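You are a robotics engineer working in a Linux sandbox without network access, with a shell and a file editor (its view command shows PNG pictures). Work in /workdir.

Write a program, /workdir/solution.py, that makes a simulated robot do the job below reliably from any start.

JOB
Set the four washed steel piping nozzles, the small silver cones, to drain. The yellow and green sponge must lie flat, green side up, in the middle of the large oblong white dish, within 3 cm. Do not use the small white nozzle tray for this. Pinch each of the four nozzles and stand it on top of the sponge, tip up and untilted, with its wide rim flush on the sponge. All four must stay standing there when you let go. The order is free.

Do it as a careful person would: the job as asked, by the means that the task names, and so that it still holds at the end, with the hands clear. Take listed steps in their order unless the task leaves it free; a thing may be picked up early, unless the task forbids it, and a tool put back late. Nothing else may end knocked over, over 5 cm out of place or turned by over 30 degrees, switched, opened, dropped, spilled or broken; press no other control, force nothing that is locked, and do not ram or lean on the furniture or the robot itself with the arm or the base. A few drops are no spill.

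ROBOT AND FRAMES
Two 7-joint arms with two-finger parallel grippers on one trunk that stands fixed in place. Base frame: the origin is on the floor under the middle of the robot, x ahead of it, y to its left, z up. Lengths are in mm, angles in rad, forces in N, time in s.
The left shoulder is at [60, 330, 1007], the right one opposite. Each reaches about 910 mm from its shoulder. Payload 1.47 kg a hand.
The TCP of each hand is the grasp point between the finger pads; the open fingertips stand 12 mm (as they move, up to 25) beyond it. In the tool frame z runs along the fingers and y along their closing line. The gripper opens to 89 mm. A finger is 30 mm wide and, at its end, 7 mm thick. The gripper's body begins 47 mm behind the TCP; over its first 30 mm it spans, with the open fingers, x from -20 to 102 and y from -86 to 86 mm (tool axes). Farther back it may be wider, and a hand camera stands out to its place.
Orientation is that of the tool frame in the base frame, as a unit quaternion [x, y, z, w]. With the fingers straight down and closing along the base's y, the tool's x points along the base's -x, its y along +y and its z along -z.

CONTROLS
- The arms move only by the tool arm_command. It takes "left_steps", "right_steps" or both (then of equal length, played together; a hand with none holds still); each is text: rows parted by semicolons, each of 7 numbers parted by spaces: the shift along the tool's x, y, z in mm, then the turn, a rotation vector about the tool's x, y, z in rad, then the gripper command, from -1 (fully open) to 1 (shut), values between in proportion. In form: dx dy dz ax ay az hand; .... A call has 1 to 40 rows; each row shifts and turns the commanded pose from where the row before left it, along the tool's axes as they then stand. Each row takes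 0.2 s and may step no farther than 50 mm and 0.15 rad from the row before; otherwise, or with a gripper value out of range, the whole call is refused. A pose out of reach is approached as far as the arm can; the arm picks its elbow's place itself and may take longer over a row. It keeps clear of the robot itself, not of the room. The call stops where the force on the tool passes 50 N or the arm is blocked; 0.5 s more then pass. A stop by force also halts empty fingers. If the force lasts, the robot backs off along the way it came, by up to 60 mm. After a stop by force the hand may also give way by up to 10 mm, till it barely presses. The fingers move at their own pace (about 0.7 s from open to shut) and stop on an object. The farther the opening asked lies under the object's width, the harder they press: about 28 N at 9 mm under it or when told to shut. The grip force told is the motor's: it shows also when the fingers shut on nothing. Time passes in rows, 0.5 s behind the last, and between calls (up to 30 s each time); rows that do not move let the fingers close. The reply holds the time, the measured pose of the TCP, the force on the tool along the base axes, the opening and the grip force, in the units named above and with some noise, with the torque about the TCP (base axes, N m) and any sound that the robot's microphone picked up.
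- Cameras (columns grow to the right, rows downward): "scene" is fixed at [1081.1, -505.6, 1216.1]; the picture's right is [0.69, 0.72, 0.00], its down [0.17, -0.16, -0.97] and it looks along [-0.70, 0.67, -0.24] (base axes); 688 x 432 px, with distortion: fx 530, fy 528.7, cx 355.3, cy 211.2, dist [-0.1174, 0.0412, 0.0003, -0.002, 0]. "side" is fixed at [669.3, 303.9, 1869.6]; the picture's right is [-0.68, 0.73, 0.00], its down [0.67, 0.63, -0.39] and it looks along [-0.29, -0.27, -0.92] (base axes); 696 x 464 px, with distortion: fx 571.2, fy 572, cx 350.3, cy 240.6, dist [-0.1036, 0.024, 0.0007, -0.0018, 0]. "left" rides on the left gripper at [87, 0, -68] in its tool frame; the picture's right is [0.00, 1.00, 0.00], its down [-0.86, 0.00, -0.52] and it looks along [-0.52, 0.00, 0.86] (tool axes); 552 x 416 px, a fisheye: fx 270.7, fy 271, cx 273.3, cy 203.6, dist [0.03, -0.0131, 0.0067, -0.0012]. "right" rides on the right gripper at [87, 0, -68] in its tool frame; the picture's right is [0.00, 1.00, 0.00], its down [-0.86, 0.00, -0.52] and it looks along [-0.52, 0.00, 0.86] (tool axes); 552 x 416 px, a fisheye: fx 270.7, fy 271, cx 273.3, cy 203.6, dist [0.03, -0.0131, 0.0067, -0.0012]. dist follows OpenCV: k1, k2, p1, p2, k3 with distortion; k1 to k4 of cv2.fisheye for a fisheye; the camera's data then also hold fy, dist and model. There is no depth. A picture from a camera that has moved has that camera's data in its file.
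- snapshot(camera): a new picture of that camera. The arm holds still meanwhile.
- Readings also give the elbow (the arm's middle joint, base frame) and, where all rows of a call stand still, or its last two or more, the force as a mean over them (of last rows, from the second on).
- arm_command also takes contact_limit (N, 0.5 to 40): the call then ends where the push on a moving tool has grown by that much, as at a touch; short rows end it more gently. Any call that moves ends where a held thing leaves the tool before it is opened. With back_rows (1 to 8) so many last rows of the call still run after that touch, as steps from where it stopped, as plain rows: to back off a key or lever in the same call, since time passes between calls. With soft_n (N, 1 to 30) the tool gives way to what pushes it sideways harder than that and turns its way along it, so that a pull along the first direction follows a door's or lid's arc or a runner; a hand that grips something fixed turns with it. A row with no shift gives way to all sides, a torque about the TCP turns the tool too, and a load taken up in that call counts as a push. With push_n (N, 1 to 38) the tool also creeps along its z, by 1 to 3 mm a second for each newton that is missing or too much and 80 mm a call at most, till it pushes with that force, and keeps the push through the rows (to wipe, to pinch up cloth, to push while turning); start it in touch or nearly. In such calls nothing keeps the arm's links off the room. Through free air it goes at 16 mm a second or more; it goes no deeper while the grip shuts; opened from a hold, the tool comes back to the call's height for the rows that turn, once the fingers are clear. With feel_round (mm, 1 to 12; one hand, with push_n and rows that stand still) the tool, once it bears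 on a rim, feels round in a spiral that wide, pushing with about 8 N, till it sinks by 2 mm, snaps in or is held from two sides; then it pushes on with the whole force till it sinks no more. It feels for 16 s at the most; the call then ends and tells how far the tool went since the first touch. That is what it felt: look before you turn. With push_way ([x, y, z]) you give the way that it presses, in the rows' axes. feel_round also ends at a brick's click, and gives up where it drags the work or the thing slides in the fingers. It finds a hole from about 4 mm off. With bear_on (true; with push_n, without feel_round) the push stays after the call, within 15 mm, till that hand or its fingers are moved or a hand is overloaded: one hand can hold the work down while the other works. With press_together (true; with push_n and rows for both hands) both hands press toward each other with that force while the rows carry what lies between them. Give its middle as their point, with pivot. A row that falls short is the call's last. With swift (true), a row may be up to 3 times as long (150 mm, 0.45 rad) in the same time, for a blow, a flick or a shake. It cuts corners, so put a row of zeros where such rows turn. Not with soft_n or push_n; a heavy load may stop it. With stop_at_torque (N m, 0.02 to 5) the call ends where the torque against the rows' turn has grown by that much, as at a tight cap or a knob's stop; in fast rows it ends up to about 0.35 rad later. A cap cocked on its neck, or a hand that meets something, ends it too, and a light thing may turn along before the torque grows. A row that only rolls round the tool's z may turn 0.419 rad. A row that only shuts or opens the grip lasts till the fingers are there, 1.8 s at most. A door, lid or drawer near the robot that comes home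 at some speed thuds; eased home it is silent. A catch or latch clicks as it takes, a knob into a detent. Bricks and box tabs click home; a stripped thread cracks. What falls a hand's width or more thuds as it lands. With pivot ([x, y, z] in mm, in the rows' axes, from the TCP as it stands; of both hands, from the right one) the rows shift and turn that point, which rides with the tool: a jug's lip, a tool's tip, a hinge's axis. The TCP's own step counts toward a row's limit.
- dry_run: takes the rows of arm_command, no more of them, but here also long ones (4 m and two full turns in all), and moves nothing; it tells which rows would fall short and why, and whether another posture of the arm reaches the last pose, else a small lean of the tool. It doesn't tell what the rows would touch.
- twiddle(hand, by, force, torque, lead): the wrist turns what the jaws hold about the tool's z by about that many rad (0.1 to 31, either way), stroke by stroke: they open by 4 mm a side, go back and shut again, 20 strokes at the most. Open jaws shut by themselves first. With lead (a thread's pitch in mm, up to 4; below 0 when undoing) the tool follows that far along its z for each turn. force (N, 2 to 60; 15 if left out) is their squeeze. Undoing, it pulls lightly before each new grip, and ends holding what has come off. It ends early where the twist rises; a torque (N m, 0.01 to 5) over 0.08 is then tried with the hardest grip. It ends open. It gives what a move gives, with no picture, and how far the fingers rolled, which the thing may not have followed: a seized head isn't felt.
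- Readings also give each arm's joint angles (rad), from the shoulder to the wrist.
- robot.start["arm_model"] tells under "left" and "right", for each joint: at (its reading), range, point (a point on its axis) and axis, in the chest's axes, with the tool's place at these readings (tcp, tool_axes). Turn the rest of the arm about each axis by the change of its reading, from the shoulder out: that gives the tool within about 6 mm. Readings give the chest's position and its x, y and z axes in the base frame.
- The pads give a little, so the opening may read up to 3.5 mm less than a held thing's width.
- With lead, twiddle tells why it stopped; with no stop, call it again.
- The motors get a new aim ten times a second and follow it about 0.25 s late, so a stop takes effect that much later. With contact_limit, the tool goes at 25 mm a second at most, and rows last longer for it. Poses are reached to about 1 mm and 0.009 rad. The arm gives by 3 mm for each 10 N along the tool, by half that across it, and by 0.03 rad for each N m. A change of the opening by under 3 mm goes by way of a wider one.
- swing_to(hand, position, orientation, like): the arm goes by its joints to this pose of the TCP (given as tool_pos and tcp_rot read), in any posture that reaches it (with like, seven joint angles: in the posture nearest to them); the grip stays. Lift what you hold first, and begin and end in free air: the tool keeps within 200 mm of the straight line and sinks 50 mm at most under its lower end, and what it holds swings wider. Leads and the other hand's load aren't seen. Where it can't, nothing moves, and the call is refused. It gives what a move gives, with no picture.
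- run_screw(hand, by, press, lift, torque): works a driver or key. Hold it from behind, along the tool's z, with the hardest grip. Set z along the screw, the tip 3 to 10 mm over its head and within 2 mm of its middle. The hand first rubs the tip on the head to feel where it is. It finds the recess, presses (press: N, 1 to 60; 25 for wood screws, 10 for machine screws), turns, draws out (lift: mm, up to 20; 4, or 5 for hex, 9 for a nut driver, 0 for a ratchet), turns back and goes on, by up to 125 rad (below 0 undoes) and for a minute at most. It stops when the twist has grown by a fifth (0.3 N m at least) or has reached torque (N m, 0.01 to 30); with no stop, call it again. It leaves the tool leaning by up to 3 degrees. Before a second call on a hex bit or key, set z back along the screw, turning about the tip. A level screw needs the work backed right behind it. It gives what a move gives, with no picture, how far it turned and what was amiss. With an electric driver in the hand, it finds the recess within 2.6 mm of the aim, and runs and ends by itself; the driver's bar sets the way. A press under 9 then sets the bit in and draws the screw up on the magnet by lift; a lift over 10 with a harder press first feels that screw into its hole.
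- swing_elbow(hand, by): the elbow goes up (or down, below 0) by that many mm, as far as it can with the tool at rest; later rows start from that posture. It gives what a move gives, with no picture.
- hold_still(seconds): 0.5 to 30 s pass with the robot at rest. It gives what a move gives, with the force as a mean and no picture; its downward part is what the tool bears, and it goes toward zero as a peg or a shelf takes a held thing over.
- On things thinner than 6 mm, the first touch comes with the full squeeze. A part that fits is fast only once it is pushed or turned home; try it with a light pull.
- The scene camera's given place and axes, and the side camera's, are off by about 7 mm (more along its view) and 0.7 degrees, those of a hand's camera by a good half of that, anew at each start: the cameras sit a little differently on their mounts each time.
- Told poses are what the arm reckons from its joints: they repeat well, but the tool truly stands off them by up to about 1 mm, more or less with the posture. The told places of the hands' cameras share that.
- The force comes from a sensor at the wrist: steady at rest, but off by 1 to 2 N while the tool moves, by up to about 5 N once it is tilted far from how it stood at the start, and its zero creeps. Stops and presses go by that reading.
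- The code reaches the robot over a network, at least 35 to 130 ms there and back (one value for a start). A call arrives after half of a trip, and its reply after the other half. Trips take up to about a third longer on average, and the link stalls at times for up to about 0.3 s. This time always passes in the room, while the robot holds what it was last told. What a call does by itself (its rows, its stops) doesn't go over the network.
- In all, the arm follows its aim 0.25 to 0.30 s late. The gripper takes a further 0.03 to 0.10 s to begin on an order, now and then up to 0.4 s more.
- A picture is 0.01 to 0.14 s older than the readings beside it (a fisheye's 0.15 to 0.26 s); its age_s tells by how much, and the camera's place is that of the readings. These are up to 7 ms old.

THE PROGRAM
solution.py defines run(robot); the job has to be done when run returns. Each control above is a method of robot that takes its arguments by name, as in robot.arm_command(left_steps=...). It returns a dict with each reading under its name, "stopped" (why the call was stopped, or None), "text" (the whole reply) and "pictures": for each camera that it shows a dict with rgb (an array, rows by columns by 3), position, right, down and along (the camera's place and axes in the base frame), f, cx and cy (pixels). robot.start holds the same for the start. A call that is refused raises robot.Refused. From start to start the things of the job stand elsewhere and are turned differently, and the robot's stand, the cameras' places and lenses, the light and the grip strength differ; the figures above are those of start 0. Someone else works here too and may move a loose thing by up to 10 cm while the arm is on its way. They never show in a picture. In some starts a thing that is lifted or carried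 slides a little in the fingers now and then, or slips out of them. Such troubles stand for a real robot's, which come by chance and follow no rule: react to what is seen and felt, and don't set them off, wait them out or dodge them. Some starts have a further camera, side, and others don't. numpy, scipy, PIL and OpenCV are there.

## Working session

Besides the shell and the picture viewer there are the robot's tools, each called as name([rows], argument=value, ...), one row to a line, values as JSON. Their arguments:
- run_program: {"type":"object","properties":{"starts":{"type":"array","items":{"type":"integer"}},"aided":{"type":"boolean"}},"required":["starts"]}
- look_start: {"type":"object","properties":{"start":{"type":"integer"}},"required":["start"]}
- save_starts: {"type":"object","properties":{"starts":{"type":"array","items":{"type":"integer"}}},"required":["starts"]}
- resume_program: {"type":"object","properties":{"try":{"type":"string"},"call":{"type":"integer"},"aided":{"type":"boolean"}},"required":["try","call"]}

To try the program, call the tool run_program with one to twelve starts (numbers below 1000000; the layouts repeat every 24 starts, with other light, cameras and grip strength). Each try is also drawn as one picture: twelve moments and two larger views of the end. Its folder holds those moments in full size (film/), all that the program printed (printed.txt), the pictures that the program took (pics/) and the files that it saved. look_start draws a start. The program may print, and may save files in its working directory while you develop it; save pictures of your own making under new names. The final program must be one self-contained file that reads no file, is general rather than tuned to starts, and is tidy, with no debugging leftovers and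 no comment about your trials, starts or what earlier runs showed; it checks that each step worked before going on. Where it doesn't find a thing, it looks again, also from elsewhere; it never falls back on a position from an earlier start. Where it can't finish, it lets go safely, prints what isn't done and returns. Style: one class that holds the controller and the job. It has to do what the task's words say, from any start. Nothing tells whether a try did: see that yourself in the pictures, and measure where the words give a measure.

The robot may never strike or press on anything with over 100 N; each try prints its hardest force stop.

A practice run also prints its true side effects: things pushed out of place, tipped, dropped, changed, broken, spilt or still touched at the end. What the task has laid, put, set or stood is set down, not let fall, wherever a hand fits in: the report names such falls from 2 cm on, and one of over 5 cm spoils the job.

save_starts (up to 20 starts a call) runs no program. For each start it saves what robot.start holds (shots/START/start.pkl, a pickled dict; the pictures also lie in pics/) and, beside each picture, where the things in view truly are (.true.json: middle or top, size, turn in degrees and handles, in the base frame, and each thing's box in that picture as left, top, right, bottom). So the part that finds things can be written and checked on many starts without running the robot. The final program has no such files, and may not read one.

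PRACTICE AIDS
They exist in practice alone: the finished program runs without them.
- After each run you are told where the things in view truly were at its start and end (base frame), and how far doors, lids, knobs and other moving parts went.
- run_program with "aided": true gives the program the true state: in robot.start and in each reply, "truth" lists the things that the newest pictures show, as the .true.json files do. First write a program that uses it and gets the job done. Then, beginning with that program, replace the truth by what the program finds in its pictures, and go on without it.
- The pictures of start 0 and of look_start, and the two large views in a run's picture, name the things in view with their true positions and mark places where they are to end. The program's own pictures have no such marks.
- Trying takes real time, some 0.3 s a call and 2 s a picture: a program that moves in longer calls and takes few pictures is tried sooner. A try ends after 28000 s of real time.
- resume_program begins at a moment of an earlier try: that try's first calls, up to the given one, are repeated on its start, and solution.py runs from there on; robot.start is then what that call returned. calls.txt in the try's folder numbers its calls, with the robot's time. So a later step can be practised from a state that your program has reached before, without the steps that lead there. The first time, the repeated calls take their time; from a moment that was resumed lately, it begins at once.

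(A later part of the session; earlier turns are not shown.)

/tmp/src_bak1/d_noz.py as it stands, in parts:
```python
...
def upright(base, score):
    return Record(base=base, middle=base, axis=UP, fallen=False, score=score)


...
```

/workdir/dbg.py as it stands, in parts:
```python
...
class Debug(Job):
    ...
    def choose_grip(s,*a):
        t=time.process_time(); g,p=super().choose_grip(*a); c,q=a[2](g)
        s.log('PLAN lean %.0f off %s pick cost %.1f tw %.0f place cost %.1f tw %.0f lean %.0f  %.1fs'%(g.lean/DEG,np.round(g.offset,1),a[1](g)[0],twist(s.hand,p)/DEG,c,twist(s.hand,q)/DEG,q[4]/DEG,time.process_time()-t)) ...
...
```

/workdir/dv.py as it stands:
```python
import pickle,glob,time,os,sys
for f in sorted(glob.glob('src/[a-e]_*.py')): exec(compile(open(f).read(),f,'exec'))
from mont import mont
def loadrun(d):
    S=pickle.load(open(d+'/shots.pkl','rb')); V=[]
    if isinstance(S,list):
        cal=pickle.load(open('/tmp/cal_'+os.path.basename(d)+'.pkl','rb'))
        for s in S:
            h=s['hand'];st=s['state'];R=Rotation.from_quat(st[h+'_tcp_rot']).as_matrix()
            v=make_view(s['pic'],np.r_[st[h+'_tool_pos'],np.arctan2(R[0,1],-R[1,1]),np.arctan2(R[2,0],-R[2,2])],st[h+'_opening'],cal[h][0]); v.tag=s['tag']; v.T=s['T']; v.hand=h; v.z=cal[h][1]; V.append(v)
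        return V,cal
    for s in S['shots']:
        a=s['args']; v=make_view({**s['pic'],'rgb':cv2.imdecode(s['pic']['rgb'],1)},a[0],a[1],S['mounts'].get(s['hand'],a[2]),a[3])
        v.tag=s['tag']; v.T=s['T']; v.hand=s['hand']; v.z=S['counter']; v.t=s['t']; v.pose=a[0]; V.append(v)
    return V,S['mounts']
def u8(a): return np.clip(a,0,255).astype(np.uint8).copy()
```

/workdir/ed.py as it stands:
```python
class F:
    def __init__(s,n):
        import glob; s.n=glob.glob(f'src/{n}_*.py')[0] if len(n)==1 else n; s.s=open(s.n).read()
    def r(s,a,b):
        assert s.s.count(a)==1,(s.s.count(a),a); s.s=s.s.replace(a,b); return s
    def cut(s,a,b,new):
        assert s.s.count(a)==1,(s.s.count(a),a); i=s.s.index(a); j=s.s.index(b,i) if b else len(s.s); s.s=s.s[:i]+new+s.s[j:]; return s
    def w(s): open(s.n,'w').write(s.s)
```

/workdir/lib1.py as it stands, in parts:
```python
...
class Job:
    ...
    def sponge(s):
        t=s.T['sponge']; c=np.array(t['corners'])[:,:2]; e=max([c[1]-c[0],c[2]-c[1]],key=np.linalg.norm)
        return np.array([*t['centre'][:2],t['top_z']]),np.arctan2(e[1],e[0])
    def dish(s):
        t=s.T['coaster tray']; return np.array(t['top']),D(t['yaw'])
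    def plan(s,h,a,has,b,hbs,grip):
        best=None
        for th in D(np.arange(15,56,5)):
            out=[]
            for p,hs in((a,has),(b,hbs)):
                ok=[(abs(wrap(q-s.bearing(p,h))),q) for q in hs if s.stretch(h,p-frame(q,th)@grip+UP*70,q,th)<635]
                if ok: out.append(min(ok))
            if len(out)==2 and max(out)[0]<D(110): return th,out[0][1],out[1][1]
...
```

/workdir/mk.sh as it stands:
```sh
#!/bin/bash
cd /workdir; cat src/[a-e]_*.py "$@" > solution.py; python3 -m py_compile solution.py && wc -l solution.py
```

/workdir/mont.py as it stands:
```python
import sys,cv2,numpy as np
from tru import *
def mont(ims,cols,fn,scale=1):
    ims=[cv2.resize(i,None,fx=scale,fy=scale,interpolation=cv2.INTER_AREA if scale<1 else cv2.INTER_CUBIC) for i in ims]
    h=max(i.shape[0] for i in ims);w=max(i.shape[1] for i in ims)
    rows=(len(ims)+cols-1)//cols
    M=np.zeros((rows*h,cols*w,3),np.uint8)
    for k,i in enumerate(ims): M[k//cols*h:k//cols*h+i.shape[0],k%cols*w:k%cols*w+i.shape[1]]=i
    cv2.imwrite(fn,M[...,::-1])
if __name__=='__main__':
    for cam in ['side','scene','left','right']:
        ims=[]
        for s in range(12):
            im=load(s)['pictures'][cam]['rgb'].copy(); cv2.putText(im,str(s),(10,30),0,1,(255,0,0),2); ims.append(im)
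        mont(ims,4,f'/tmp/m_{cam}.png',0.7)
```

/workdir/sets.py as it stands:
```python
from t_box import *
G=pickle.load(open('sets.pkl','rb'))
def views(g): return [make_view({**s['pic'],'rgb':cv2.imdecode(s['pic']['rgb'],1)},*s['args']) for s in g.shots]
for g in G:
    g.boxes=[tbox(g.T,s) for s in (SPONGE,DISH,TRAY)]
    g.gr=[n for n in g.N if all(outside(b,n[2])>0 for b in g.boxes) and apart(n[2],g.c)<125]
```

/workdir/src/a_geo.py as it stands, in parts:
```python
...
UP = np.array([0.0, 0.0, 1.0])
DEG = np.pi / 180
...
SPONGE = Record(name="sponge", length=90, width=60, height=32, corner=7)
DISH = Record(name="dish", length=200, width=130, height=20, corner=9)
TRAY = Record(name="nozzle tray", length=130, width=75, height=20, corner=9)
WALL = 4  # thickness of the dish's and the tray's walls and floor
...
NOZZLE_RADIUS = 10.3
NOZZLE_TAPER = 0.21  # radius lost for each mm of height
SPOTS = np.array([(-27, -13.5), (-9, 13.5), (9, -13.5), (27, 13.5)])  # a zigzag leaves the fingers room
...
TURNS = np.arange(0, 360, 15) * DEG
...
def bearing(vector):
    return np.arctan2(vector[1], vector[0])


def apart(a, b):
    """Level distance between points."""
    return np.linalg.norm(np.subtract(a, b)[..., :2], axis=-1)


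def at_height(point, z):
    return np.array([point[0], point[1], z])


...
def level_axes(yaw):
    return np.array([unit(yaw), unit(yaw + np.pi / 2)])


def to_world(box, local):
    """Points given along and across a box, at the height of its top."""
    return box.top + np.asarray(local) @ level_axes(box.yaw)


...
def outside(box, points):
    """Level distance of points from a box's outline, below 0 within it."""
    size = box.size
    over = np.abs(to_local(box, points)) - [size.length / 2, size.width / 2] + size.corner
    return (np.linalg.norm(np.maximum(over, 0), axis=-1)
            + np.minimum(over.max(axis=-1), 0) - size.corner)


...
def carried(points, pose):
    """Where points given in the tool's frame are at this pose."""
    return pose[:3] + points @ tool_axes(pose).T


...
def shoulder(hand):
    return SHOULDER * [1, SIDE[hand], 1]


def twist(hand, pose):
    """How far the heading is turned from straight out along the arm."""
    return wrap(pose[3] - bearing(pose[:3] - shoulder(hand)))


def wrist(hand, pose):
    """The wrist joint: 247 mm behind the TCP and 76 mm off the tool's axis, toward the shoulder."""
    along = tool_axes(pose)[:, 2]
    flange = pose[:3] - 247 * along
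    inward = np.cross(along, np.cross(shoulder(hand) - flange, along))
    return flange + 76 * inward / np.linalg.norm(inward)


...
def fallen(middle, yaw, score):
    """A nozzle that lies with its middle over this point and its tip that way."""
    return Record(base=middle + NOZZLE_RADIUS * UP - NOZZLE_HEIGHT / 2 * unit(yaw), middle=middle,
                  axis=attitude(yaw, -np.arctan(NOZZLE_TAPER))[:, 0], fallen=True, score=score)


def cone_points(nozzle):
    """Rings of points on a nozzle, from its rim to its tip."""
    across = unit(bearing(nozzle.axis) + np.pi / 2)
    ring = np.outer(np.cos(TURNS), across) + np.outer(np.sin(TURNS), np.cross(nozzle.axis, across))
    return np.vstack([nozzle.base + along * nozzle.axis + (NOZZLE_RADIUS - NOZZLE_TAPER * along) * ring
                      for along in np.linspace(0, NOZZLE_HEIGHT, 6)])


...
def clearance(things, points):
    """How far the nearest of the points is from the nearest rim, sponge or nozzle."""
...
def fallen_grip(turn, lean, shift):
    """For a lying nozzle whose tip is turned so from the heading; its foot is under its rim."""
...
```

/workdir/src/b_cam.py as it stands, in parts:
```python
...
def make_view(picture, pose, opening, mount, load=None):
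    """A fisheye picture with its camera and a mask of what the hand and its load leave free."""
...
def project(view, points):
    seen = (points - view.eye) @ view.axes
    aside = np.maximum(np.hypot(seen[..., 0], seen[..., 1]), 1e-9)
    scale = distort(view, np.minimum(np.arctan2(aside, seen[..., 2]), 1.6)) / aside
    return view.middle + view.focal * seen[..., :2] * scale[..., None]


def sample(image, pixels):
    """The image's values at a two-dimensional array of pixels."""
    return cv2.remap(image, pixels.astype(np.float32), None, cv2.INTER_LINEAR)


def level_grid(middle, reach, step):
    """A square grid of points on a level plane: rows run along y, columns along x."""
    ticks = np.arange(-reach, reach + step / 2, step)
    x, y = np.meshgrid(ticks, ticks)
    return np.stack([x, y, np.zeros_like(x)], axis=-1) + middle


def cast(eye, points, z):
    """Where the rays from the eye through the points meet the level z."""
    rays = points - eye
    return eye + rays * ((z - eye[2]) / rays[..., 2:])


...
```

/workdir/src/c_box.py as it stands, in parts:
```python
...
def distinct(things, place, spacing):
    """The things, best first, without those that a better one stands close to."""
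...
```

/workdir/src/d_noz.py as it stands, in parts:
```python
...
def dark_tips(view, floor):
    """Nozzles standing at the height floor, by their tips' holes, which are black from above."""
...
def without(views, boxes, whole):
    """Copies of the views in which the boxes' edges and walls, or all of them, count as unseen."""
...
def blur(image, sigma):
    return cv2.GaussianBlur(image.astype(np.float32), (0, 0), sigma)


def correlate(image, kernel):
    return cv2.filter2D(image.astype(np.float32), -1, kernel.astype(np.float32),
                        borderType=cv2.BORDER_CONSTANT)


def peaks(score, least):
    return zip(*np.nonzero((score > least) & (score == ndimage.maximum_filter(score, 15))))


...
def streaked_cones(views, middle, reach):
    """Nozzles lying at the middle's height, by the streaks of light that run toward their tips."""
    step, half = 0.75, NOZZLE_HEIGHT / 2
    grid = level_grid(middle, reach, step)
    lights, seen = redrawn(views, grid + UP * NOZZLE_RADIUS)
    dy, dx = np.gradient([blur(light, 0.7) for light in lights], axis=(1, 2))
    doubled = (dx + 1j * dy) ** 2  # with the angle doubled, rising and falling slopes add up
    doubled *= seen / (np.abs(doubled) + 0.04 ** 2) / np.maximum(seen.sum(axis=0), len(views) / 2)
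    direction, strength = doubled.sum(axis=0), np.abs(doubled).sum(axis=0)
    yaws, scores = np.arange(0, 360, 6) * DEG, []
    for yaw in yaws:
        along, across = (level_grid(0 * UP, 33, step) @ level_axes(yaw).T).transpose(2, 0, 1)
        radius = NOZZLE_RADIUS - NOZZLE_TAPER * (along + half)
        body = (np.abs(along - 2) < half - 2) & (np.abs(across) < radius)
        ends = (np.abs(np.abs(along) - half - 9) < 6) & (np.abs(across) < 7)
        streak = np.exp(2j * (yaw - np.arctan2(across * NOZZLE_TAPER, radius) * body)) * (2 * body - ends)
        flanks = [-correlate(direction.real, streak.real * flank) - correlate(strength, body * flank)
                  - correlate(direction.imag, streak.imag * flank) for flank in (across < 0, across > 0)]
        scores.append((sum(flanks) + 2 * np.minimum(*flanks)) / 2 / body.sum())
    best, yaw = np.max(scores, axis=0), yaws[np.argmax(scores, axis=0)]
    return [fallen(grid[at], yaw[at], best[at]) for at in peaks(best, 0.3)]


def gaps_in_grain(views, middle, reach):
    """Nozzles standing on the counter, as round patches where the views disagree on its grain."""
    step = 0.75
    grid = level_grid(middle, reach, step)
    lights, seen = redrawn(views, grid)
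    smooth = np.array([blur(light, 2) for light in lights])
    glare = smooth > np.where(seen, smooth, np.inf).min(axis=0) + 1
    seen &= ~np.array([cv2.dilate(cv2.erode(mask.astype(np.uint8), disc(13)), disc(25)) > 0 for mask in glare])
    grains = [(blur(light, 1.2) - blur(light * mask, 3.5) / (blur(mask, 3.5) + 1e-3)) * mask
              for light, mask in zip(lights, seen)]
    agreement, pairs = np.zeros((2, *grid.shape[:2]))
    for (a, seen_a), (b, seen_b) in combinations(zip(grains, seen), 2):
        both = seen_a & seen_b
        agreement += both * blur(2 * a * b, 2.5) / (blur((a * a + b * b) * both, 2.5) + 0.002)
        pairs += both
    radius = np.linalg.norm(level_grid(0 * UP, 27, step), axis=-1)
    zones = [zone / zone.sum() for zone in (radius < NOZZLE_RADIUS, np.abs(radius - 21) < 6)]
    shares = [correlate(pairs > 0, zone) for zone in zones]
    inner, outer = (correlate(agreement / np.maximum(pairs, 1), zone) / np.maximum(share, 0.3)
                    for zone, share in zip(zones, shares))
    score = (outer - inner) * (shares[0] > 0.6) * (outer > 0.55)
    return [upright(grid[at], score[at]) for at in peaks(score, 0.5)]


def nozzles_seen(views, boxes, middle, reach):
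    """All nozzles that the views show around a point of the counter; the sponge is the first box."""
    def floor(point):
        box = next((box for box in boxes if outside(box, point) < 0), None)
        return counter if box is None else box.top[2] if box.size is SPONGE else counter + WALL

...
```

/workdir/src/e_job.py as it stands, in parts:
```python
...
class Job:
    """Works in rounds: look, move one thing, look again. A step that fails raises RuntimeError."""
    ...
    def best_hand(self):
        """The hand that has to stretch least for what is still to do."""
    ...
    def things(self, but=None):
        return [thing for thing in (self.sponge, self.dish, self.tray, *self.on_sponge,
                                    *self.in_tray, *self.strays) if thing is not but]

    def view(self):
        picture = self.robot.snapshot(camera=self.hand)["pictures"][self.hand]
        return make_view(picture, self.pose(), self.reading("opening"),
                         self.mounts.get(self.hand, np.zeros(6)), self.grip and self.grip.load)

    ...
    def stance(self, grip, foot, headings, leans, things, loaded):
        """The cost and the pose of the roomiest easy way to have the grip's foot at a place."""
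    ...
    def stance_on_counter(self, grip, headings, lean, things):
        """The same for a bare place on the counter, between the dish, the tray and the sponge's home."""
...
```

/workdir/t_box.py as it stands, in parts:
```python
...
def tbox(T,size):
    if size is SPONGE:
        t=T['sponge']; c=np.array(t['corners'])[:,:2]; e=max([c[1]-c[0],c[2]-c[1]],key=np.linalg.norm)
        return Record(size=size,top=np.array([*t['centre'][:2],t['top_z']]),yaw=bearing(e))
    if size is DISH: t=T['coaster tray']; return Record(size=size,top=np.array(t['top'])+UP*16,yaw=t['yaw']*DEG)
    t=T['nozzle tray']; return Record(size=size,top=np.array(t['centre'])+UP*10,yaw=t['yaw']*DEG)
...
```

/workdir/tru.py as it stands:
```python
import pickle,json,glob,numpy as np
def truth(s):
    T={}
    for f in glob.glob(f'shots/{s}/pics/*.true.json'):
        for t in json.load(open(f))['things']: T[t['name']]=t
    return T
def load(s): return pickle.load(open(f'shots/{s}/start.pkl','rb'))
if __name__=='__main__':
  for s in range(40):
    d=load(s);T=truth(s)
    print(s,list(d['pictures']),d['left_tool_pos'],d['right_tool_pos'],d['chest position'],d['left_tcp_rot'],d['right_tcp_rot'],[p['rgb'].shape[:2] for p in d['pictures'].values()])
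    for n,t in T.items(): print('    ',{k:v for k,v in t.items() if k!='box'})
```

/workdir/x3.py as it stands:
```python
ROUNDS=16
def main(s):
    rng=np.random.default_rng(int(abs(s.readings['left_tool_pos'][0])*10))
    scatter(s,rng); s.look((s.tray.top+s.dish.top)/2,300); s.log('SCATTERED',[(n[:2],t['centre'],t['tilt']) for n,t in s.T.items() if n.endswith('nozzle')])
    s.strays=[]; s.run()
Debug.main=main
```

View /tmp/m.png

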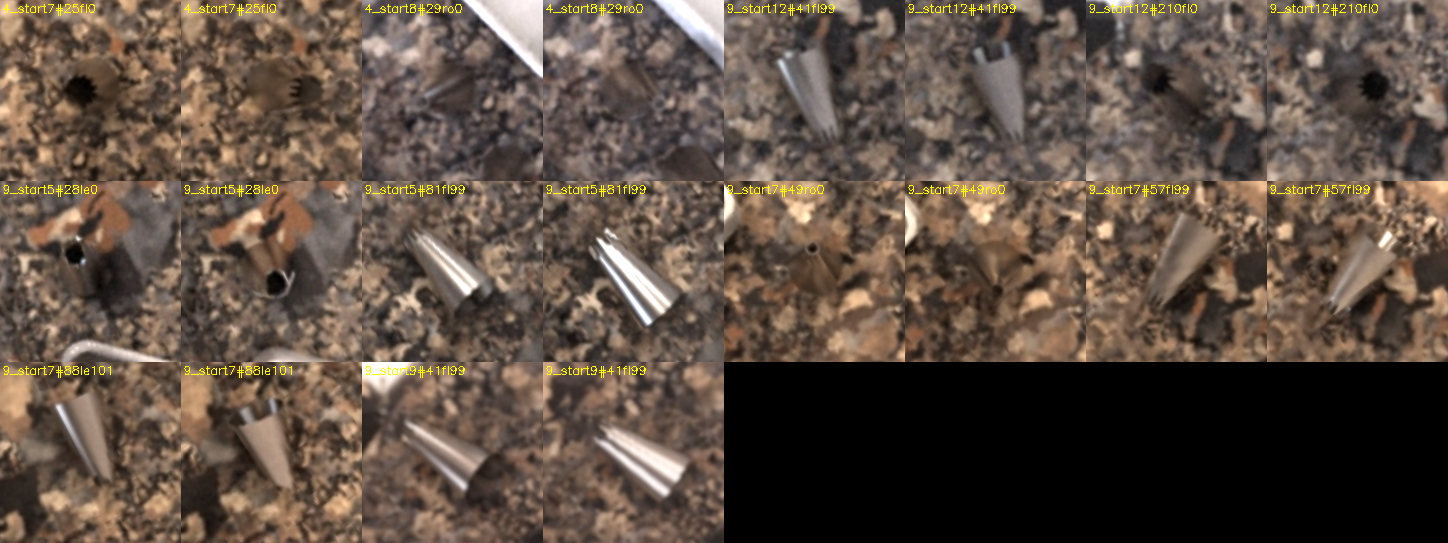

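```bash
cd /workdir && cat > t2.py <<'E'
from sets import *
import dv
pk=dv.peaks
R=[]
for g in G:
    vs=views(g); reach=125 if g.spread>30 else 50
    dv.peaks=lambda s,l:pk(s,-0.15); L=[n for n in streaked_cones(without(vs,g.boxes,False),g.c+UP*4,reach) if all(outside(b,n.middle)>0 for b in g.boxes) and apart(n.middle,g.c)<reach]
    dv.peaks=lambda s,l:pk(s,0.25); U=[n for n in gaps_in_grain(without(vs,g.boxes,True),g.c,reach+20) if apart(n.middle,g.c)<reach]
    R.append((g.name,reach,g.c,g.gr,L,U))
pickle.dump(R,open('/tmp/r.pkl','wb'))
E
time python3 t2.py; cat > t3.py <<'E'
from t_box import *
R=pickle.load(open('/tmp/r.pkl','rb'))
def near(L,p,r): return max([n for n in L if apart(n.middle,p)<r],key=lambda n:n.score,default=Record(score=-1,middle=p))
for RR in (125,50):
  TL,TU,FU,FL=[],[],[],[]
  for name,reach,c,gr,L,U in R:
    if reach!=RR: continue
    for n in gr:
        if apart(n[2],c)<reach-15: (TL if n[1]>45 else TU).append((near(L,n[2],15).score,near(U,n[2],20).score))
    for u in U:
        if u.score>.42 and all(apart(u.middle,n[2])>22 for n in gr): FU.append((near(L,u.middle,15).score,u.score))
    for l in L:
        if l.score>.1 and all(apart(l.middle,n[2])>22 for n in gr): FL.append((l.score,near(U,l.middle,20).score))
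  for k,X in (('TL',sorted(TL)[:22]),('TU',sorted(TU)[::-1]),('FU',sorted(FU,key=lambda x:-x[1])[:22]),('FL',sorted(FL)[::-1][:22])): print(RR,k,' '.join('%.2f/%.2f'%x for x in X).replace('-1.00','-').replace('0.','.'))
E
python3 t3.py
```

```text
125 TL .09/.60 .11/.63 .11/.57 .16/.67 .19/.62 .20/.70 .21/.58 .21/.69 .23/.69 .25/.64 .26/.63 .27/.64 .27/.74 .27/.56 .27/.57 .28/.67 .28/.66 .28/.62 .29/.64 .29/.62 .30/.62 .31/.58
125 TU -/.84 -/.75 -/.74 -/.73 -/.71 -/.71 -/.70 -/.68 -/.67 -/.66
125 FU -/.88 -.13/.69 -/.64 -/.60 -/.53 -/.52 -/.52 -/.51 -/.51 -/.50 -.13/.50 -/.46 -/.46 -/.45 -/.45 -.01/.45 -/.45 -/.45 -/.43
125 FL .25/- .25/- .23/- .19/- .19/- .19/- .17/- .16/- .16/- .16/- .16/- .16/- .15/- .15/- .15/- .15/- .15/- .15/- .14/- .14/- .13/- .13/-
50 TL .15/.56 .16/.55 .17/.51 .18/.53 .20/.55 .21/.52 .29/.51 .31/.43 .35/.57 .36/.50 .38/.63 .40/.51 .40/.43 .42/.55 .47/.48 .49/.53 .53/.55 .57/.65 .59/.61 .64/.64
50 TU -/.85 -/.78 -/.76 -/.66
50 FU 
50 FL .17/-
real	1m35.368s
user	1m32.157s
sys	0m3.610s
```

```bash
cd /workdir && python3 - <<'E'
from ed import F
d=F('d')
d.r("peaks(best, 0.3)","peaks(best, 0.02)").r("peaks(score, 0.5)","peaks(score, 0.4)")
d.cut("    counter = middle[2]","    lying = distinct(lying",'''    counter = middle[2]
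    gaps = [gap for gap in gaps_in_grain(without(views, boxes, True), middle, reach + 20)
            if floor(gap.base) == counter]
    lying, standing = [], [gap for gap in gaps if gap.score > 0.55]
    for z in (counter + WALL, boxes[0].top[2]):
        lying += [fallen(at_height(cone.middle, floor(cone.middle)), bearing(cone.axis), cone.score)
                  for cone in streaked_cones(without(views, boxes, False), at_height(middle, z), reach)
                  if abs(floor(cone.middle) - z) <= WALL + 1
                  and (cone.score > LEAST or any(apart(cone.middle, gap.middle) < 18 for gap in gaps))]
        standing += [tip for view in views for tip in dark_tips(view, z) if floor(tip.base) == z
                     and all(abs(outside(box, tip.base)) > NOZZLE_RADIUS for box in boxes[1:])
                     and all(apart(tip.base, view.eye) < apart(tip.base, other.eye) + 15 for other in views)]
''').w()
E
cat > t4.py <<'E'
from t_box import *
import dv
dv.LEAST=0.05
def mv(s): return make_view({**s['pic'],'rgb':cv2.imdecode(s['pic']['rgb'],1)},*s['args'])
for d in sorted(sum([glob.glob('runs/'+a) for a in sys.argv[1:]],[])):
    S=pickle.load(open(d+'/shots.pkl','rb')); V=S['shots']; idx=[i for i,v in enumerate(V) if v['tag']=='nozzles_on']; keys=[]; out=[]
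    for k in range(0,len(idx)-1,2):
        ss=[V[i] for i in idx[k:k+2]]; T=ss[-1]['T']; c=at_height(np.mean([s['pic']['position'] for s in ss],axis=0),S['counter'])
        B=[tbox(T,s) for s in (SPONGE,DISH,TRAY)]; b=min(B[::2],key=lambda b:apart(b.top,c))
        N=[(n[:2],t['tilt'],np.array(t['centre'])) for n,t in T.items() if n.endswith('nozzle') and outside(b,np.array(t['centre']))<0]
        key=np.r_[c[:2]/3,np.concatenate([n[2][:2] for n in N]+[np.zeros(8)])[:8]]
        if any(np.abs(key-o).max()<5 for o in keys): continue
        keys.append(key); L=[n for n in nozzles_seen([mv(s) for s in ss],B,c,80) if outside(b,n.middle)<0]
        for n in N:
            m=[l for l in L if apart(l.middle,n[2])<9 and l.fallen==(n[1]>45)]
            if not m: out.append('MISS#%d%s%d'%(idx[k],n[0],n[1]))
            elif m[0].fallen: out.append('%s:T%.2f'%(b.size.name[0],m[0].score))
        out+=['%s:F%s%.2f'%(b.size.name[0],'' if l.fallen else 'U#%d:'%idx[k],l.score) for l in L if not any(apart(l.middle,n[2])<9 and l.fallen==(n[1]>45) for n in N)]
    print(d[5:],len(keys),*out)
E
python3 t4.py '018*' '019*' '011*' '013*' '014*' '016*'
```

```text
011_start12 7 MISS#15st0 n:F0.20 n:F0.19 n:F0.12 n:F0.09 n:F0.08 n:F0.08 n:F0.07 n:F0.07 n:F0.07 n:F0.06 n:F0.21 n:F0.20 n:F0.10 n:F0.09 n:F0.08 n:F0.08 n:F0.07 n:F0.05 MISS#69fl0 n:F0.22 n:F0.20 n:F0.10 n:F0.10 n:F0.10 n:F0.09 n:F0.07 n:F0.06 n:F0.05 n:F0.23 n:F0.18 n:F0.10 n:F0.09 n:F0.09 n:F0.09 n:F0.09 n:F0.06 MISS#154fl0 n:F0.23 n:F0.19 n:F0.12 n:F0.12 n:F0.11 n:F0.10 n:F0.08 n:F0.08 n:F0.06
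011_start20 9 MISS#11st0 MISS#11ro0 MISS#11le101 MISS#11fl99 MISS#22ro0 n:T0.27 n:T0.46 n:F0.28 n:F0.23 n:F0.18 n:F0.14 n:F0.10 n:F0.09 n:F0.09 n:F0.08 n:F0.07 MISS#33ro2 s:F0.05 MISS#38ro1 s:F0.19 s:F0.08 s:F0.06 n:T0.31 n:T0.51 n:F0.27 n:F0.25 n:F0.21 n:F0.16 n:F0.15 n:F0.10 n:F0.08 n:F0.08 n:F0.07 s:F0.19 s:F0.10 s:F0.07 s:F0.06 n:T0.36 n:T0.44 n:F0.29 n:F0.23 n:F0.21 n:F0.19 n:F0.15 n:F0.09 n:F0.09 n:F0.06
013_start12 7 n:F0.22 n:F0.21 n:F0.11 n:F0.10 n:F0.10 n:F0.10 n:F0.08 n:F0.07 n:F0.07 n:F0.06 n:F0.06 s:F0.07 n:F0.20 n:F0.20 n:F0.13 n:F0.10 n:F0.10 n:F0.09 n:F0.09 n:F0.09 n:F0.06 n:F0.06 n:F0.21 n:F0.20 n:F0.15 n:F0.13 n:F0.12 n:F0.11 n:F0.10 n:F0.09 n:F0.08 n:F0.22 n:F0.19 n:F0.18 n:F0.12 n:F0.11 n:F0.11 n:F0.10 n:F0.09 n:F0.09 n:F0.08 n:F0.05
013_start20 8 n:F0.21 n:F0.17 n:F0.13 n:F0.13 n:F0.09 n:F0.08 n:F0.07 n:F0.07 n:F0.07 n:F0.07 n:F0.05 n:F0.21 n:F0.21 n:F0.14 n:F0.13 n:F0.09 n:F0.08 n:F0.08 n:F0.08 n:F0.08 n:F0.07 n:F0.23 n:F0.21 n:F0.17 n:F0.14 n:F0.12 n:F0.10 n:F0.08 n:F0.07 n:F0.07 n:F0.06 n:F0.05 MISS#57st0 n:F0.23 n:F0.21 n:F0.16 n:F0.15 n:F0.15 n:F0.14 n:F0.12 n:F0.09 n:F0.09 n:F0.08 n:F0.07 n:F0.07 n:F0.06
014_start12 2 n:F0.21 n:F0.18 n:F0.12 n:F0.10 n:F0.10 n:F0.10 n:F0.09 n:F0.07 n:F0.06
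014_start5 3 n:F0.14 n:F0.12 n:F0.10 n:F0.09 n:F0.07 n:F0.07 n:F0.07 n:F0.07 n:F0.07 n:F0.07 n:F0.06 n:F0.13 n:F0.12 n:F0.10 n:F0.10 n:F0.09 n:F0.08 n:F0.08 n:F0.08 n:F0.06
014_start7 5 s:FU#6:-30.01 s:FU#6:-30.22 s:FU#6:-31.08 n:F0.20 n:F0.16 n:F0.13 n:F0.13 n:F0.13 n:F0.10 n:F0.08 n:F0.08 n:F0.07 n:F0.06 n:F0.05 n:F0.20 n:F0.15 n:F0.13 n:F0.13 n:F0.12 n:F0.11 n:F0.08 n:F0.07 n:F0.07 n:F0.07 n:F0.07 n:F0.19 n:F0.15 n:F0.13 n:F0.12 n:F0.12 n:F0.11 n:F0.11 n:F0.10 n:F0.10 n:F0.08 n:F0.07 n:F0.07 n:F0.06 n:F0.17 n:F0.15 n:F0.15 n:F0.13 n:F0.12 n:F0.12 n:F0.09 n:F0.08 n:F0.06 n:F0.06 n:F0.06
014_start8 4 n:F0.13 n:F0.10 n:F0.10 n:F0.10 n:F0.09 n:F0.09 n:F0.08 n:F0.08 n:F0.07 n:F0.06 n:F0.14 n:F0.12 n:F0.10 n:F0.10 n:F0.10 n:F0.09 n:F0.08 n:F0.06 n:F0.06 n:F0.05 n:F0.14 n:F0.13 n:F0.11 n:F0.11 n:F0.10 n:F0.09 n:F0.09 n:F0.09 n:F0.08 n:F0.08 n:F0.07 n:F0.07
016_start5 2 n:F0.14 n:F0.13 n:F0.11 n:F0.09 n:F0.08 n:F0.08 n:F0.07 n:F0.07 n:F0.07 n:F0.06 n:F0.06 n:F0.06 n:F0.06 n:F0.05
018_start0 11 n:F0.20 n:F0.16 n:F0.12 n:F0.12 n:F0.09 n:F0.09 n:F0.07 n:F0.06 n:F0.06 n:F0.17 n:F0.15 n:F0.12 n:F0.12 n:F0.10 n:F0.09 n:F0.08 n:F0.06 n:F0.05 n:F0.19 n:F0.15 n:F0.13 n:F0.11 n:F0.11 n:F0.08 n:F0.07 n:F0.06 n:F0.16 n:F0.14 n:F0.13 n:F0.12 n:F0.12 n:F0.11 n:F0.11 n:F0.09 n:F0.09 n:F0.07 n:F0.14 n:F0.13 n:F0.12 n:F0.12 n:F0.11 n:F0.10 n:F0.10 n:F0.09 n:F0.08 n:F0.06 s:F0.05
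018_start1 10 n:F0.14 n:F0.12 n:F0.10 n:F0.10 n:F0.07 n:F0.07 n:F0.06 n:F0.05 s:F0.08 s:F0.07 MISS#27ro0 n:F0.14 n:F0.13 n:F0.12 n:F0.09 n:F0.07 n:F0.06 n:F0.06 n:F0.06 n:F0.06 n:F0.05 n:F0.05 MISS#32fl0 s:F0.08 s:F0.06 s:F0.05 n:F0.18 n:F0.10 n:F0.10 n:F0.09 n:F0.09 n:F0.08 n:F0.07 n:F0.06 n:F0.06 n:F0.05 s:F0.09 n:F0.16 n:F0.14 n:F0.13 n:F0.11 n:F0.10 n:F0.09 n:F0.08 n:F0.07 n:F0.07 n:F0.05 MISS#46st0 s:F0.09 s:F0.07 s:F0.06
018_start4 12 s:F0.05 n:F0.22 n:F0.22 n:F0.16 n:F0.14 n:F0.11 n:F0.11 n:F0.10 n:F0.09 n:F0.06 s:F0.05 n:F0.23 n:F0.21 n:F0.17 n:F0.16 n:F0.15 n:F0.14 n:F0.11 n:F0.10 n:F0.09 n:F0.08 n:F0.08 MISS#48fl0 n:F0.20 n:F0.20 n:F0.18 n:F0.12 n:F0.11 n:F0.08 n:F0.06 n:F0.06 MISS#50fl0 n:F0.25 n:F0.18 n:F0.18 n:F0.16 n:F0.10 n:F0.08 n:F0.07 n:F0.07 n:F0.07 n:F0.05 n:F0.05 n:F0.24 n:F0.19 n:F0.19 n:F0.15 n:F0.14 n:F0.11 n:F0.11 n:F0.09 n:F0.08 n:F0.07 s:F0.07 n:F0.25 n:F0.18 n:F0.18 n:F0.14 n:F0.12 n:F0.10 n:F0.08 n:F0.08 n:F0.07
018_start8 10 n:F0.13 n:F0.12 n:F0.11 n:F0.10 n:F0.09 n:F0.09 n:F0.08 n:F0.08 n:F0.07 n:F0.07 s:F0.12 s:F0.11 s:F0.14 s:F0.08 n:F0.15 n:F0.13 n:F0.12 n:F0.11 n:F0.10 n:F0.09 n:F0.09 n:F0.07 n:F0.06 n:F0.05 s:F0.13 n:F0.16 n:F0.13 n:F0.12 n:F0.12 n:F0.10 n:F0.10 n:F0.09 n:F0.09 n:F0.09 n:F0.08 n:F0.07 n:F0.06 n:F0.06 s:F0.14 n:F0.17 n:F0.14 n:F0.13 n:F0.11 n:F0.11 n:F0.10 n:F0.09 n:F0.07 n:F0.07 n:F0.06 n:F0.06 n:F0.05 MISS#41st0 s:F0.10
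019_start12 7 n:F0.21 n:F0.18 n:F0.14 n:F0.11 n:F0.10 n:F0.08 n:F0.08 n:F0.07 n:F0.06 n:F0.19 n:F0.19 n:F0.14 n:F0.14 n:F0.12 n:F0.11 n:F0.09 n:F0.08 n:F0.07 n:F0.06 n:T0.41 n:F0.22 n:F0.20 n:F0.20 n:F0.12 n:F0.11 n:F0.09 n:F0.09 n:F0.09 n:F0.06 s:F0.11 MISS#23st0 n:T0.48 n:F0.23 n:F0.21 n:F0.14 n:F0.13 n:F0.12 n:F0.10 n:F0.09 n:F0.07 n:F0.07 n:F0.07 n:F0.05 n:F0.05
019_start5 7 n:F0.12 n:F0.12 n:F0.12 n:F0.10 n:F0.08 n:F0.07 n:F0.07 n:F0.07 n:F0.06 n:F0.06 n:F0.06 n:F0.12 n:F0.11 n:F0.11 n:F0.11 n:F0.10 n:F0.10 n:F0.09 n:F0.08 n:F0.06 n:F0.05 n:F0.05 n:F0.15 n:F0.12 n:F0.12 n:F0.11 n:F0.11 n:F0.09 n:F0.09 n:F0.08 n:F0.07 n:F0.07 n:F0.06 s:F0.08 n:F0.17 n:F0.15 n:F0.15 n:F0.13 n:F0.12 n:F0.11 n:F0.10 n:F0.08 n:F0.07 n:F0.07 n:F0.06 s:F0.08
019_start7 10 s:FU#6:-29.04 s:FU#6:-32.18 n:F0.19 n:F0.16 n:F0.12 n:F0.10 n:F0.09 n:F0.09 n:F0.09 n:F0.07 n:F0.06 n:F0.18 n:F0.15 n:F0.13 n:F0.13 n:F0.12 n:F0.08 n:F0.08 n:F0.07 n:F0.07 n:F0.06 n:F0.21 n:F0.16 n:F0.13 n:F0.13 n:F0.12 n:F0.11 n:F0.10 n:F0.08 n:F0.08 n:F0.07 n:F0.07 n:F0.06 s:T0.63 s:F0.06 n:F0.20 n:F0.16 n:F0.15 n:F0.12 n:F0.12 n:F0.12 n:F0.11 n:F0.09 n:F0.08 n:F0.07 n:F0.06 n:F0.05 s:F0.08 s:F0.13 s:F0.09 s:F0.14 s:F0.07 s:F0.06 n:F0.18 n:F0.18 n:F0.14 n:F0.12 n:F0.11 n:F0.11 n:F0.11 n:F0.09 n:F0.07 n:F0.06 n:F0.05 n:F0.05
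019_start9 5 n:F0.22 n:F0.20 n:F0.11 n:F0.10 n:F0.09 n:F0.09 n:F0.09 n:F0.09 n:F0.08 n:F0.08 n:F0.24 n:F0.20 n:F0.17 n:F0.10 n:F0.10 n:F0.09 n:F0.09 n:F0.09 n:F0.07 n:F0.06 MISS#17ro0 n:T0.43 n:F0.21 n:F0.21 n:F0.21 n:F0.16 n:F0.14 n:F0.12 n:F0.10 n:F0.09 n:F0.08 n:F0.07 n:F0.06 n:F0.05 s:F0.05
```

```bash
cd /workdir && sed -i 's/0.04 \*\* 2/G0 ** 2/' src/d_noz.py && cat > t5.py <<'E'
from t_box import *
import dv
def mv(s): return make_view({**s['pic'],'rgb':cv2.imdecode(s['pic']['rgb'],1)},*s['args'])
P=[]
for d in sorted(sum([glob.glob('runs/'+a) for a in ['018_start[04]','019_start12','019_start[79]','011*']],[])):
    S=pickle.load(open(d+'/shots.pkl','rb')); V=S['shots']; idx=[i for i,v in enumerate(V) if v['tag']=='nozzles_on']; keys=[]
    for k in range(0,len(idx)-1,2):
        ss=[V[i] for i in idx[k:k+2]]; T=ss[-1]['T']; c=at_height(np.mean([s['pic']['position'] for s in ss],axis=0),S['counter'])
        B=[tbox(T,s) for s in (SPONGE,DISH,TRAY)]; b=min(B[::2],key=lambda b:apart(b.top,c))
        N=[(n[:2],t['tilt'],np.array(t['centre'])) for n,t in T.items() if n.endswith('nozzle') and outside(b,np.array(t['centre']))<0]
        key=np.r_[c[:2]/3,np.concatenate([n[2][:2] for n in N]+[np.zeros(8)])[:8]]
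        if any(np.abs(key-o).max()<5 for o in keys) or apart(b.top,c)>30 or (b is B[0] and len(N)<3 and not any(n[1]>45 for n in N)): continue
        keys.append(key); P.append((d[5:],ss,B,b,c,N))
for G0 in (0.04,0.07,0.1):
    dv.G0=G0; Tt=[];Ff=[]; ims=[]
    for d,ss,B,b,c,N in P:
        vs=[mv(s) for s in ss]
        L=[n for n in distinct(streaked_cones(without(vs,B,False),at_height(c,b.top[2] if b is B[0] else 914),80),'middle',18) if outside(b,n.middle)<0]
        for n in N:
            if n[1]>45: Tt.append(max([l.score for l in L if apart(l.middle,n[2])<9],default=-1))
        f=[l for l in L if not any(apart(l.middle,n[2])<9 and n[1]>45 for n in N)][:1]; Ff+=[l.score for l in f]
        if G0==0.04 and (any(n[1]>45 for n in N) or (f and f[0].score>.245)):
            g=level_grid(b.top+UP*(8 if b is B[0] else -6),70,0.5); im=u8(sample(vs[0].rgb,project(vs[0],g)))
            for t in L:
                if t.score>.24: q=(cast(vs[0].eye,cone_points(t),g[0,0,2])-g[0,0])[:,:2]/0.5; cv2.polylines(im,[cv2.convexHull(q.astype(np.int32))],True,(255,0,0),1)
            ims.append(im)
    if ims: mont(ims[:10],5,'/tmp/m.png',1)
    print(G0,'T',np.round(sorted(Tt),2),'F',np.round(sorted(Ff)[::-1][:10],2))
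E
time python3 t5.py
```

```text
0.04 T [0.28 0.3  0.37 0.41 0.43 0.44 0.45 0.48 0.51 0.63] F [0.29 0.27 0.27 0.25 0.25 0.24 0.24 0.23 0.23 0.23]
0.07 T [0.21 0.22 0.25 0.29 0.31 0.34 0.36 0.37 0.42 0.53] F [0.21 0.2  0.19 0.19 0.18 0.18 0.18 0.18 0.18 0.18]
0.1 T [0.16 0.16 0.19 0.21 0.23 0.25 0.28 0.3  0.33 0.45] F [0.16 0.16 0.16 0.15 0.15 0.15 0.15 0.15 0.15 0.15]
real	1m39.782s
user	1m38.323s
sys	0m0.803s
```

View /tmp/m.png

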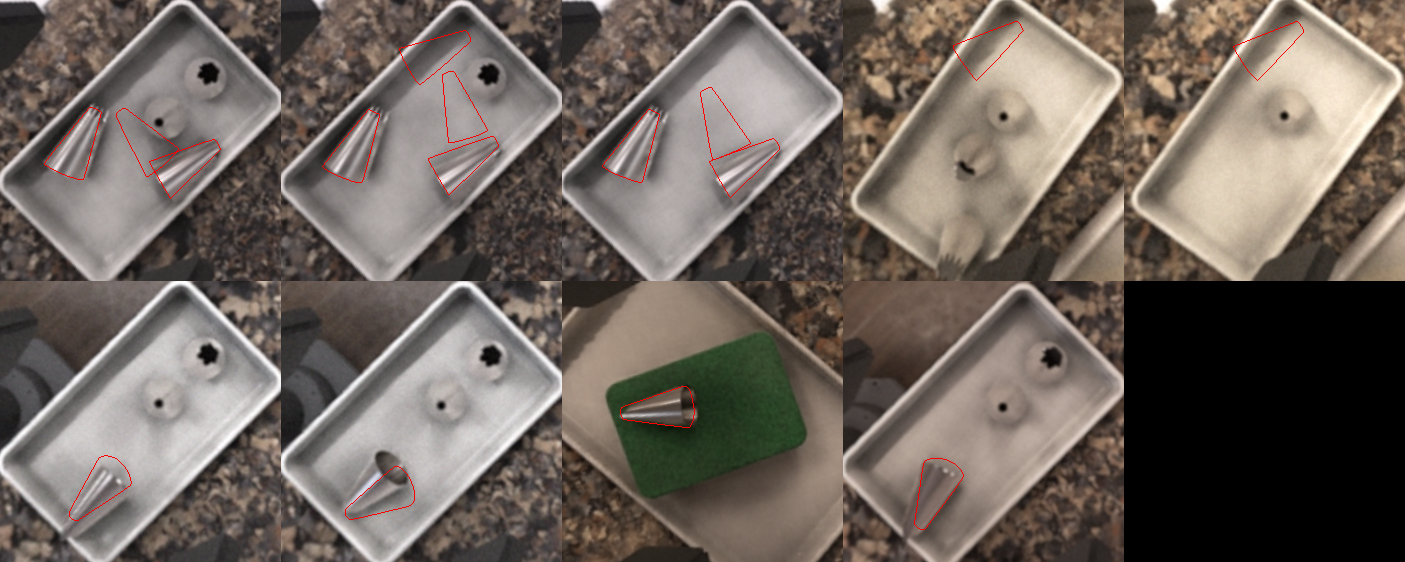

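```bash
cd /workdir && python3 - <<'E'
from ed import F
d=F('d')
d.cut("    dy, dx = np.gradient(","    best, yaw = np.max",'''    dy, dx = (np.array([detail(slope, mask, 0.7, SG) for slope, mask in zip(slopes, seen)])
              for slopes in np.gradient(lights, axis=(1, 2)))
    doubled = (dx + 1j * dy) ** 2  # with the angle doubled, rising and falling slopes add up
    doubled /= (np.abs(doubled) + G0 ** 2) * np.maximum(seen.sum(axis=0), len(views) / 2)
    direction, strength = doubled.sum(axis=0), np.abs(doubled).sum(axis=0)
    yaws, scores = np.arange(0, 360, 6) * DEG, []
    for yaw in yaws:
        along, across = (level_grid(0 * UP, 33, step) @ level_axes(yaw).T).transpose(2, 0, 1)
        radius = NOZZLE_RADIUS - NOZZLE_TAPER * (along + half)
        body = (np.abs(along - 2) < half - 2) & (np.abs(across) < radius)
        ends = (np.abs(np.abs(along) - half - 9) < 6) & (np.abs(across) < 7)
        streak = -np.exp(2j * (yaw - np.arctan2(across * NOZZLE_TAPER, radius) * body))
        zones = body & (across < 0), body & (across > 0), ends
        fits = [correlate(direction.real, streak.real * zone) + correlate(direction.imag, streak.imag * zone)
                for zone in zones]
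        flanks = [2 * fit - correlate(strength, zone) for fit, zone in zip(fits, zones[:2])]
        scores.append((sum(flanks) / 2 + np.minimum(*flanks) - np.maximum(fits[2], 0)) / body.sum())
''')
d.r('def correlate(','''def detail(image, mask, fine, coarse):
    """What is between the two sizes in the masked part of an image."""
    return (blur(image, fine) - blur(image * mask, coarse) / (blur(mask, coarse) + 1e-3)) * mask


def correlate(''')
d.cut("    grains = [(blur(light, 1.2)","    agreement, pairs","    grains = [detail(light, mask, 1.2, 3.5) for light, mask in zip(lights, seen)]\n").w()
t=F('t5.py').r("for G0 in (0.04,0.07,0.1):\n    dv.G0=G0;","for G0,SG in ((0.04,5),(0.025,5),(0.025,3),(0.04,30)):\n    dv.SG=SG; dv.G0=G0;").r("print(G0,","print(G0,SG,").w()
E
python3 t5.py
```

```text
0.04 5 T [0.24 0.25 0.26 0.35 0.37 0.43 0.46 0.47 0.48 0.52] F [0.19 0.17 0.16 0.16 0.16 0.15 0.15 0.15 0.14 0.14]
0.025 5 T [0.26 0.29 0.31 0.41 0.47 0.5  0.5  0.51 0.52 0.55] F [0.22 0.21 0.2  0.19 0.19 0.18 0.18 0.18 0.17 0.17]
0.025 3 T [0.28 0.31 0.31 0.37 0.45 0.47 0.51 0.51 0.53 0.53] F [0.21 0.19 0.19 0.19 0.19 0.18 0.17 0.17 0.16 0.16]
0.04 30 T [0.21 0.28 0.32 0.35 0.37 0.39 0.43 0.46 0.5  0.6 ] F [0.23 0.21 0.21 0.21 0.2  0.19 0.19 0.19 0.18 0.18]
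```

```bash
cd /workdir && sed -i 's/G0 \*\* 2/0.03 ** 2/; s/0.7, SG)/0.7, 3)/; s/> LEAST or/> 0.235 or/' src/d_noz.py && sed -i 's/pk(s,-0.15)/pk(s,-0.25)/' t2.py && python3 t2.py && sed -i 's/:22\]/:12]/g' t3.py && cat >> t3.py <<'E'
e=[level_axes(bearing(l.axis))@(l.middle-n[2]) for name,reach,c,gr,L,U in R if reach==50 for n in gr if n[1]>45 and apart(n[2],c)<35 for l in [near(L,n[2],15)] if l.score>-1]
print(np.round(e,0).astype(int).T)
E
python3 t3.py
```

```text
125 TL -.15/.60 -.13/.63 -.09/.57 -.06/.62 -.04/.58 -.01/.58 -.00/.56 .03/.62 .03/.64 .04/.57 .04/.74 .06/.62
125 TU -.24/.74 -.24/.75 -/.84 -/.73 -/.71 -/.71 -/.70 -/.68 -/.67 -/.66
125 FU -/.88 -/.69 -/.64 -/.60 -/.53 -/.52 -.22/.52 -/.51 -.21/.51 -/.50 -/.50 -/.46
125 FL .30/- .21/- .20/- .20/- .19/- .14/- .13/- .13/- .12/.36 .12/- .12/- .11/-
50 TL .03/.51 .05/.57 .06/.50 .13/.51 .16/.63 .16/.43 .17/.53 .17/.56 .17/.55 .17/.52 .18/.55 .18/.51
50 TU -/.85 -/.78 -/.76 -/.66
50 FU 
50 FL 
[[-1  2  2  1  2  1  2 -2 -2 -1 -1 -2  0 -1 -1 -1 -1 -1 -1  0]
 [-3 -2 -2  0  1 -3 -3 -1 -1 -1 -1 -2 -2 -1 -1 -1 -1 -2  1 -2]]
```

```bash
cd /workdir && sed -i 's/peaks(best, 0.02)/peaks(best, -0.1)/' src/d_noz.py && cat > fake.py <<'E'
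from t_box import *
from tru import truth,load
def fake(s,full=3):
    T=truth(s); j=Job(Record(start=load(s))); j.counter=910.
    j.sponge_home=np.array(T['sponge']['centre'],float)
    j.dish.top=at_height(T['coaster tray']['top'],930.); j.dish.yaw=T['coaster tray']['turn']*DEG if 'turn' in T['coaster tray'] else [v for k,v in T['coaster tray'].items() if 'yaw' in k or 'turn' in k][0]*DEG
    j.tray.top=at_height(T['nozzle tray']['centre'],930.); j.tray.yaw=135*DEG
    j.sponge.top=at_height(j.dish.top,946.); j.sponge.yaw=j.dish.yaw; j.hand='left'; j.hand=j.best_hand()
    j.on_sponge=[upright(p,0) for p in to_world(j.sponge,SPOTS)[:full]]
    j.in_tray=[upright(at_height(p,914),0) for p in to_world(j.tray,[(-45,0),(-15,0),(15,0)])]
    return j
E
cat > t6.py <<'E'
from fake import *
for s in range(24):
    j=fake(s); g=fallen_grip(0,-9*DEG,-11); t=time.time(); out=[]
    for h in (j.hand,):
        c,p=j.stance_on_counter(g,TURNS[:13]-np.pi/2,73*DEG,j.things())
        out.append('none' if p is None else '%s h%.0f tw%.0f wz%.0f c%.1f'%(np.round(p[:2]),p[3]/DEG,twist(h,p)/DEG,wrist(h,p)[2]-910,c))
        g2=fallen_grip(np.pi,0,0); c,p=j.stance_on_counter(g2,TURNS,0,j.things())
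        if p is not None:
            f=carried(g2.offset,p); o=bearing(f-shoulder(h))
            out.append('lay %s d%.0f pick '%(np.round(f[:2]),apart(f,shoulder(h)))+''.join('.x'[int(j.stance(g,f,[o+a*DEG],[g.lean],j.things(),False)[0]<np.inf)] for a in range(-150,151,30)))
    print(s,j.hand,*out,'%.1fs'%(time.time()-t))
E
python3 t6.py
```

```text
0 left [533. 103.] h-60 tw-34 wz78 c50.4 lay [547.  80.] d547 pick xxxxxxxxxxx 0.0s
1 right [619. -48.] h-15 tw-42 wz80 c50.7 lay [645. -55.] d647 pick xxx.....xxx 0.0s
2 right [560.  19.] h-15 tw-50 wz85 c68.2 lay [585.  12.] d627 pick xxxx...xxxx 0.0s
3 right [541. -68.] h-15 tw-44 wz83 c50.7 lay [567. -74.] d568 pick xxxxxxxxxxx 0.0s
4 left [404.  36.] h-75 tw-34 wz81 c50.4 lay [411.  10.] d475 pick xxxxxxxxxxx 0.0s
5 left [523.  73.] h-75 tw-46 wz85 c50.8 lay [530.  47.] d549 pick xxxxxxxxxxx 0.0s
6 left [639. -24.] h15 tw46 wz82 c65.4 lay [644.   1.] d671 pick xx.......xx 0.0s
7 left [537.  51.] h15 tw45 wz84 c50.8 lay [563.  58.] d572 pick xxxxxxx.xxx 0.0s
8 left [506.  86.] h15 tw44 wz84 c50.7 lay [532.  92.] d528 pick xxxxx..xxxx 0.0s
9 left [415. -38.] h0 tw46 wz85 c50.8 lay [441. -38.] d530 pick xxxxxxxxxxx 0.0s
10 right [566. -69.] h-15 tw-42 wz82 c62.6 lay [591. -76.] d589 pick xxxxxxxxxxx 0.0s
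11 left [529. -33.] h-75 tw-37 wz78 c50.5 lay [536. -58.] d614 pick xxxxx.xxxxx 0.0s
12 left [463.  88.] h15 tw46 wz86 c50.8 lay [488.  95.] d489 pick xxxxxxxxxxx 0.0s
13 left [536. 103.] h15 tw41 wz82 c68.5 lay [562. 110.] d548 pick xxxxxxxxxxx 0.0s
14 left [479.  37.] h0 tw35 wz79 c50.4 lay [506.  37.] d534 pick xxxxxxxxxxx 0.0s
15 left [403. -80.] h-15 tw35 wz79 c50.4 lay [429. -86.] d557 pick xxxxxxxxxxx 0.0s
16 right [564. 131.] h-30 tw-72 wz93 c72.4 lay [572.  42.] d633 pick xxxx...xxxx 0.1s
17 left [447.  96.] h0 tw31 wz79 c50.3 lay [473.  96.] d475 pick xxxxxxxxxxx 0.0s
18 right [532.  20.] h0 tw-37 wz78 c50.5 lay [563.  -8.] d597 pick xxxxxxxxxxx 0.1s
19 left [524.  55.] h15 tw46 wz84 c52.2 lay [549.  62.] d558 pick xxxxxxxxxxx 0.0s
20 left [501.  11.] h0 tw36 wz79 c50.5 lay [528.  11.] d566 pick xxxxxxxxxxx 0.0s
21 right [568.  22.] h-15 tw-50 wz84 c50.9 lay [594.  15.] d635 pick xxxx...xxxx 0.0s
22 left [466.  69.] h0 tw33 wz79 c50.3 lay [492.  69.] d505 pick xxxxxxxxxxx 0.0s
23 left [524.  78.] h-75 tw-46 wz85 c50.8 lay [531.  52.] d547 pick xxxxxxxxxxx 0.0s
```

```bash
cd /workdir && python3 - <<'E'
from ed import F
e=F('e')
e.cut("    def stance_on_counter(","    def choose_grip(",'''    def stance_on_counter(self, grip, headings, lean, things):
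        """The same for a bare place on the counter, between the dish, the tray and the sponge's home."""
        corners = [at_height(point, self.counter) for point in (self.sponge_home, self.dish.top, self.tray.top)]
        best = np.inf, None
        for shares in (shares for shares in product(range(11), repeat=3) if sum(shares) == 10):
            place = np.average(corners, axis=0, weights=shares)
            if clearance(things, place[None]) > 45 and outside(self.dish, place) > 0:
                cost, pose = self.stance(grip, place, headings, [lean], things, True)
                cost += np.std(shares) + max(0, apart(place, shoulder(self.hand)) - 590) / 20
                best = min(best, (cost, pose), key=lambda plan: plan[0])
        return best

''')
e.r("outward - grip.turn + TURNS[:13] - np.pi / 2, grip.lean, others)","sideways - grip.turn, grip.lean, others)")
e.r("        outward = bearing(self.sponge_home - shoulder(self.hand))\n","        sideways = bearing(self.sponge_home - shoulder(self.hand)) + np.array([-105, -80, 80, 105]) * DEG\n")
e.r("(30 + lean + abs(shift)","(200 + lean + abs(shift)")
e.w()
E
sed -i "3s/.*/    kinds=[('granite',1)]/" x2.py; sed -i 's/ROUNDS=16/ROUNDS=3/' x3.py; ./mk.sh dbg.py x2.py x3.py
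```

```text
1195 solution.py
```

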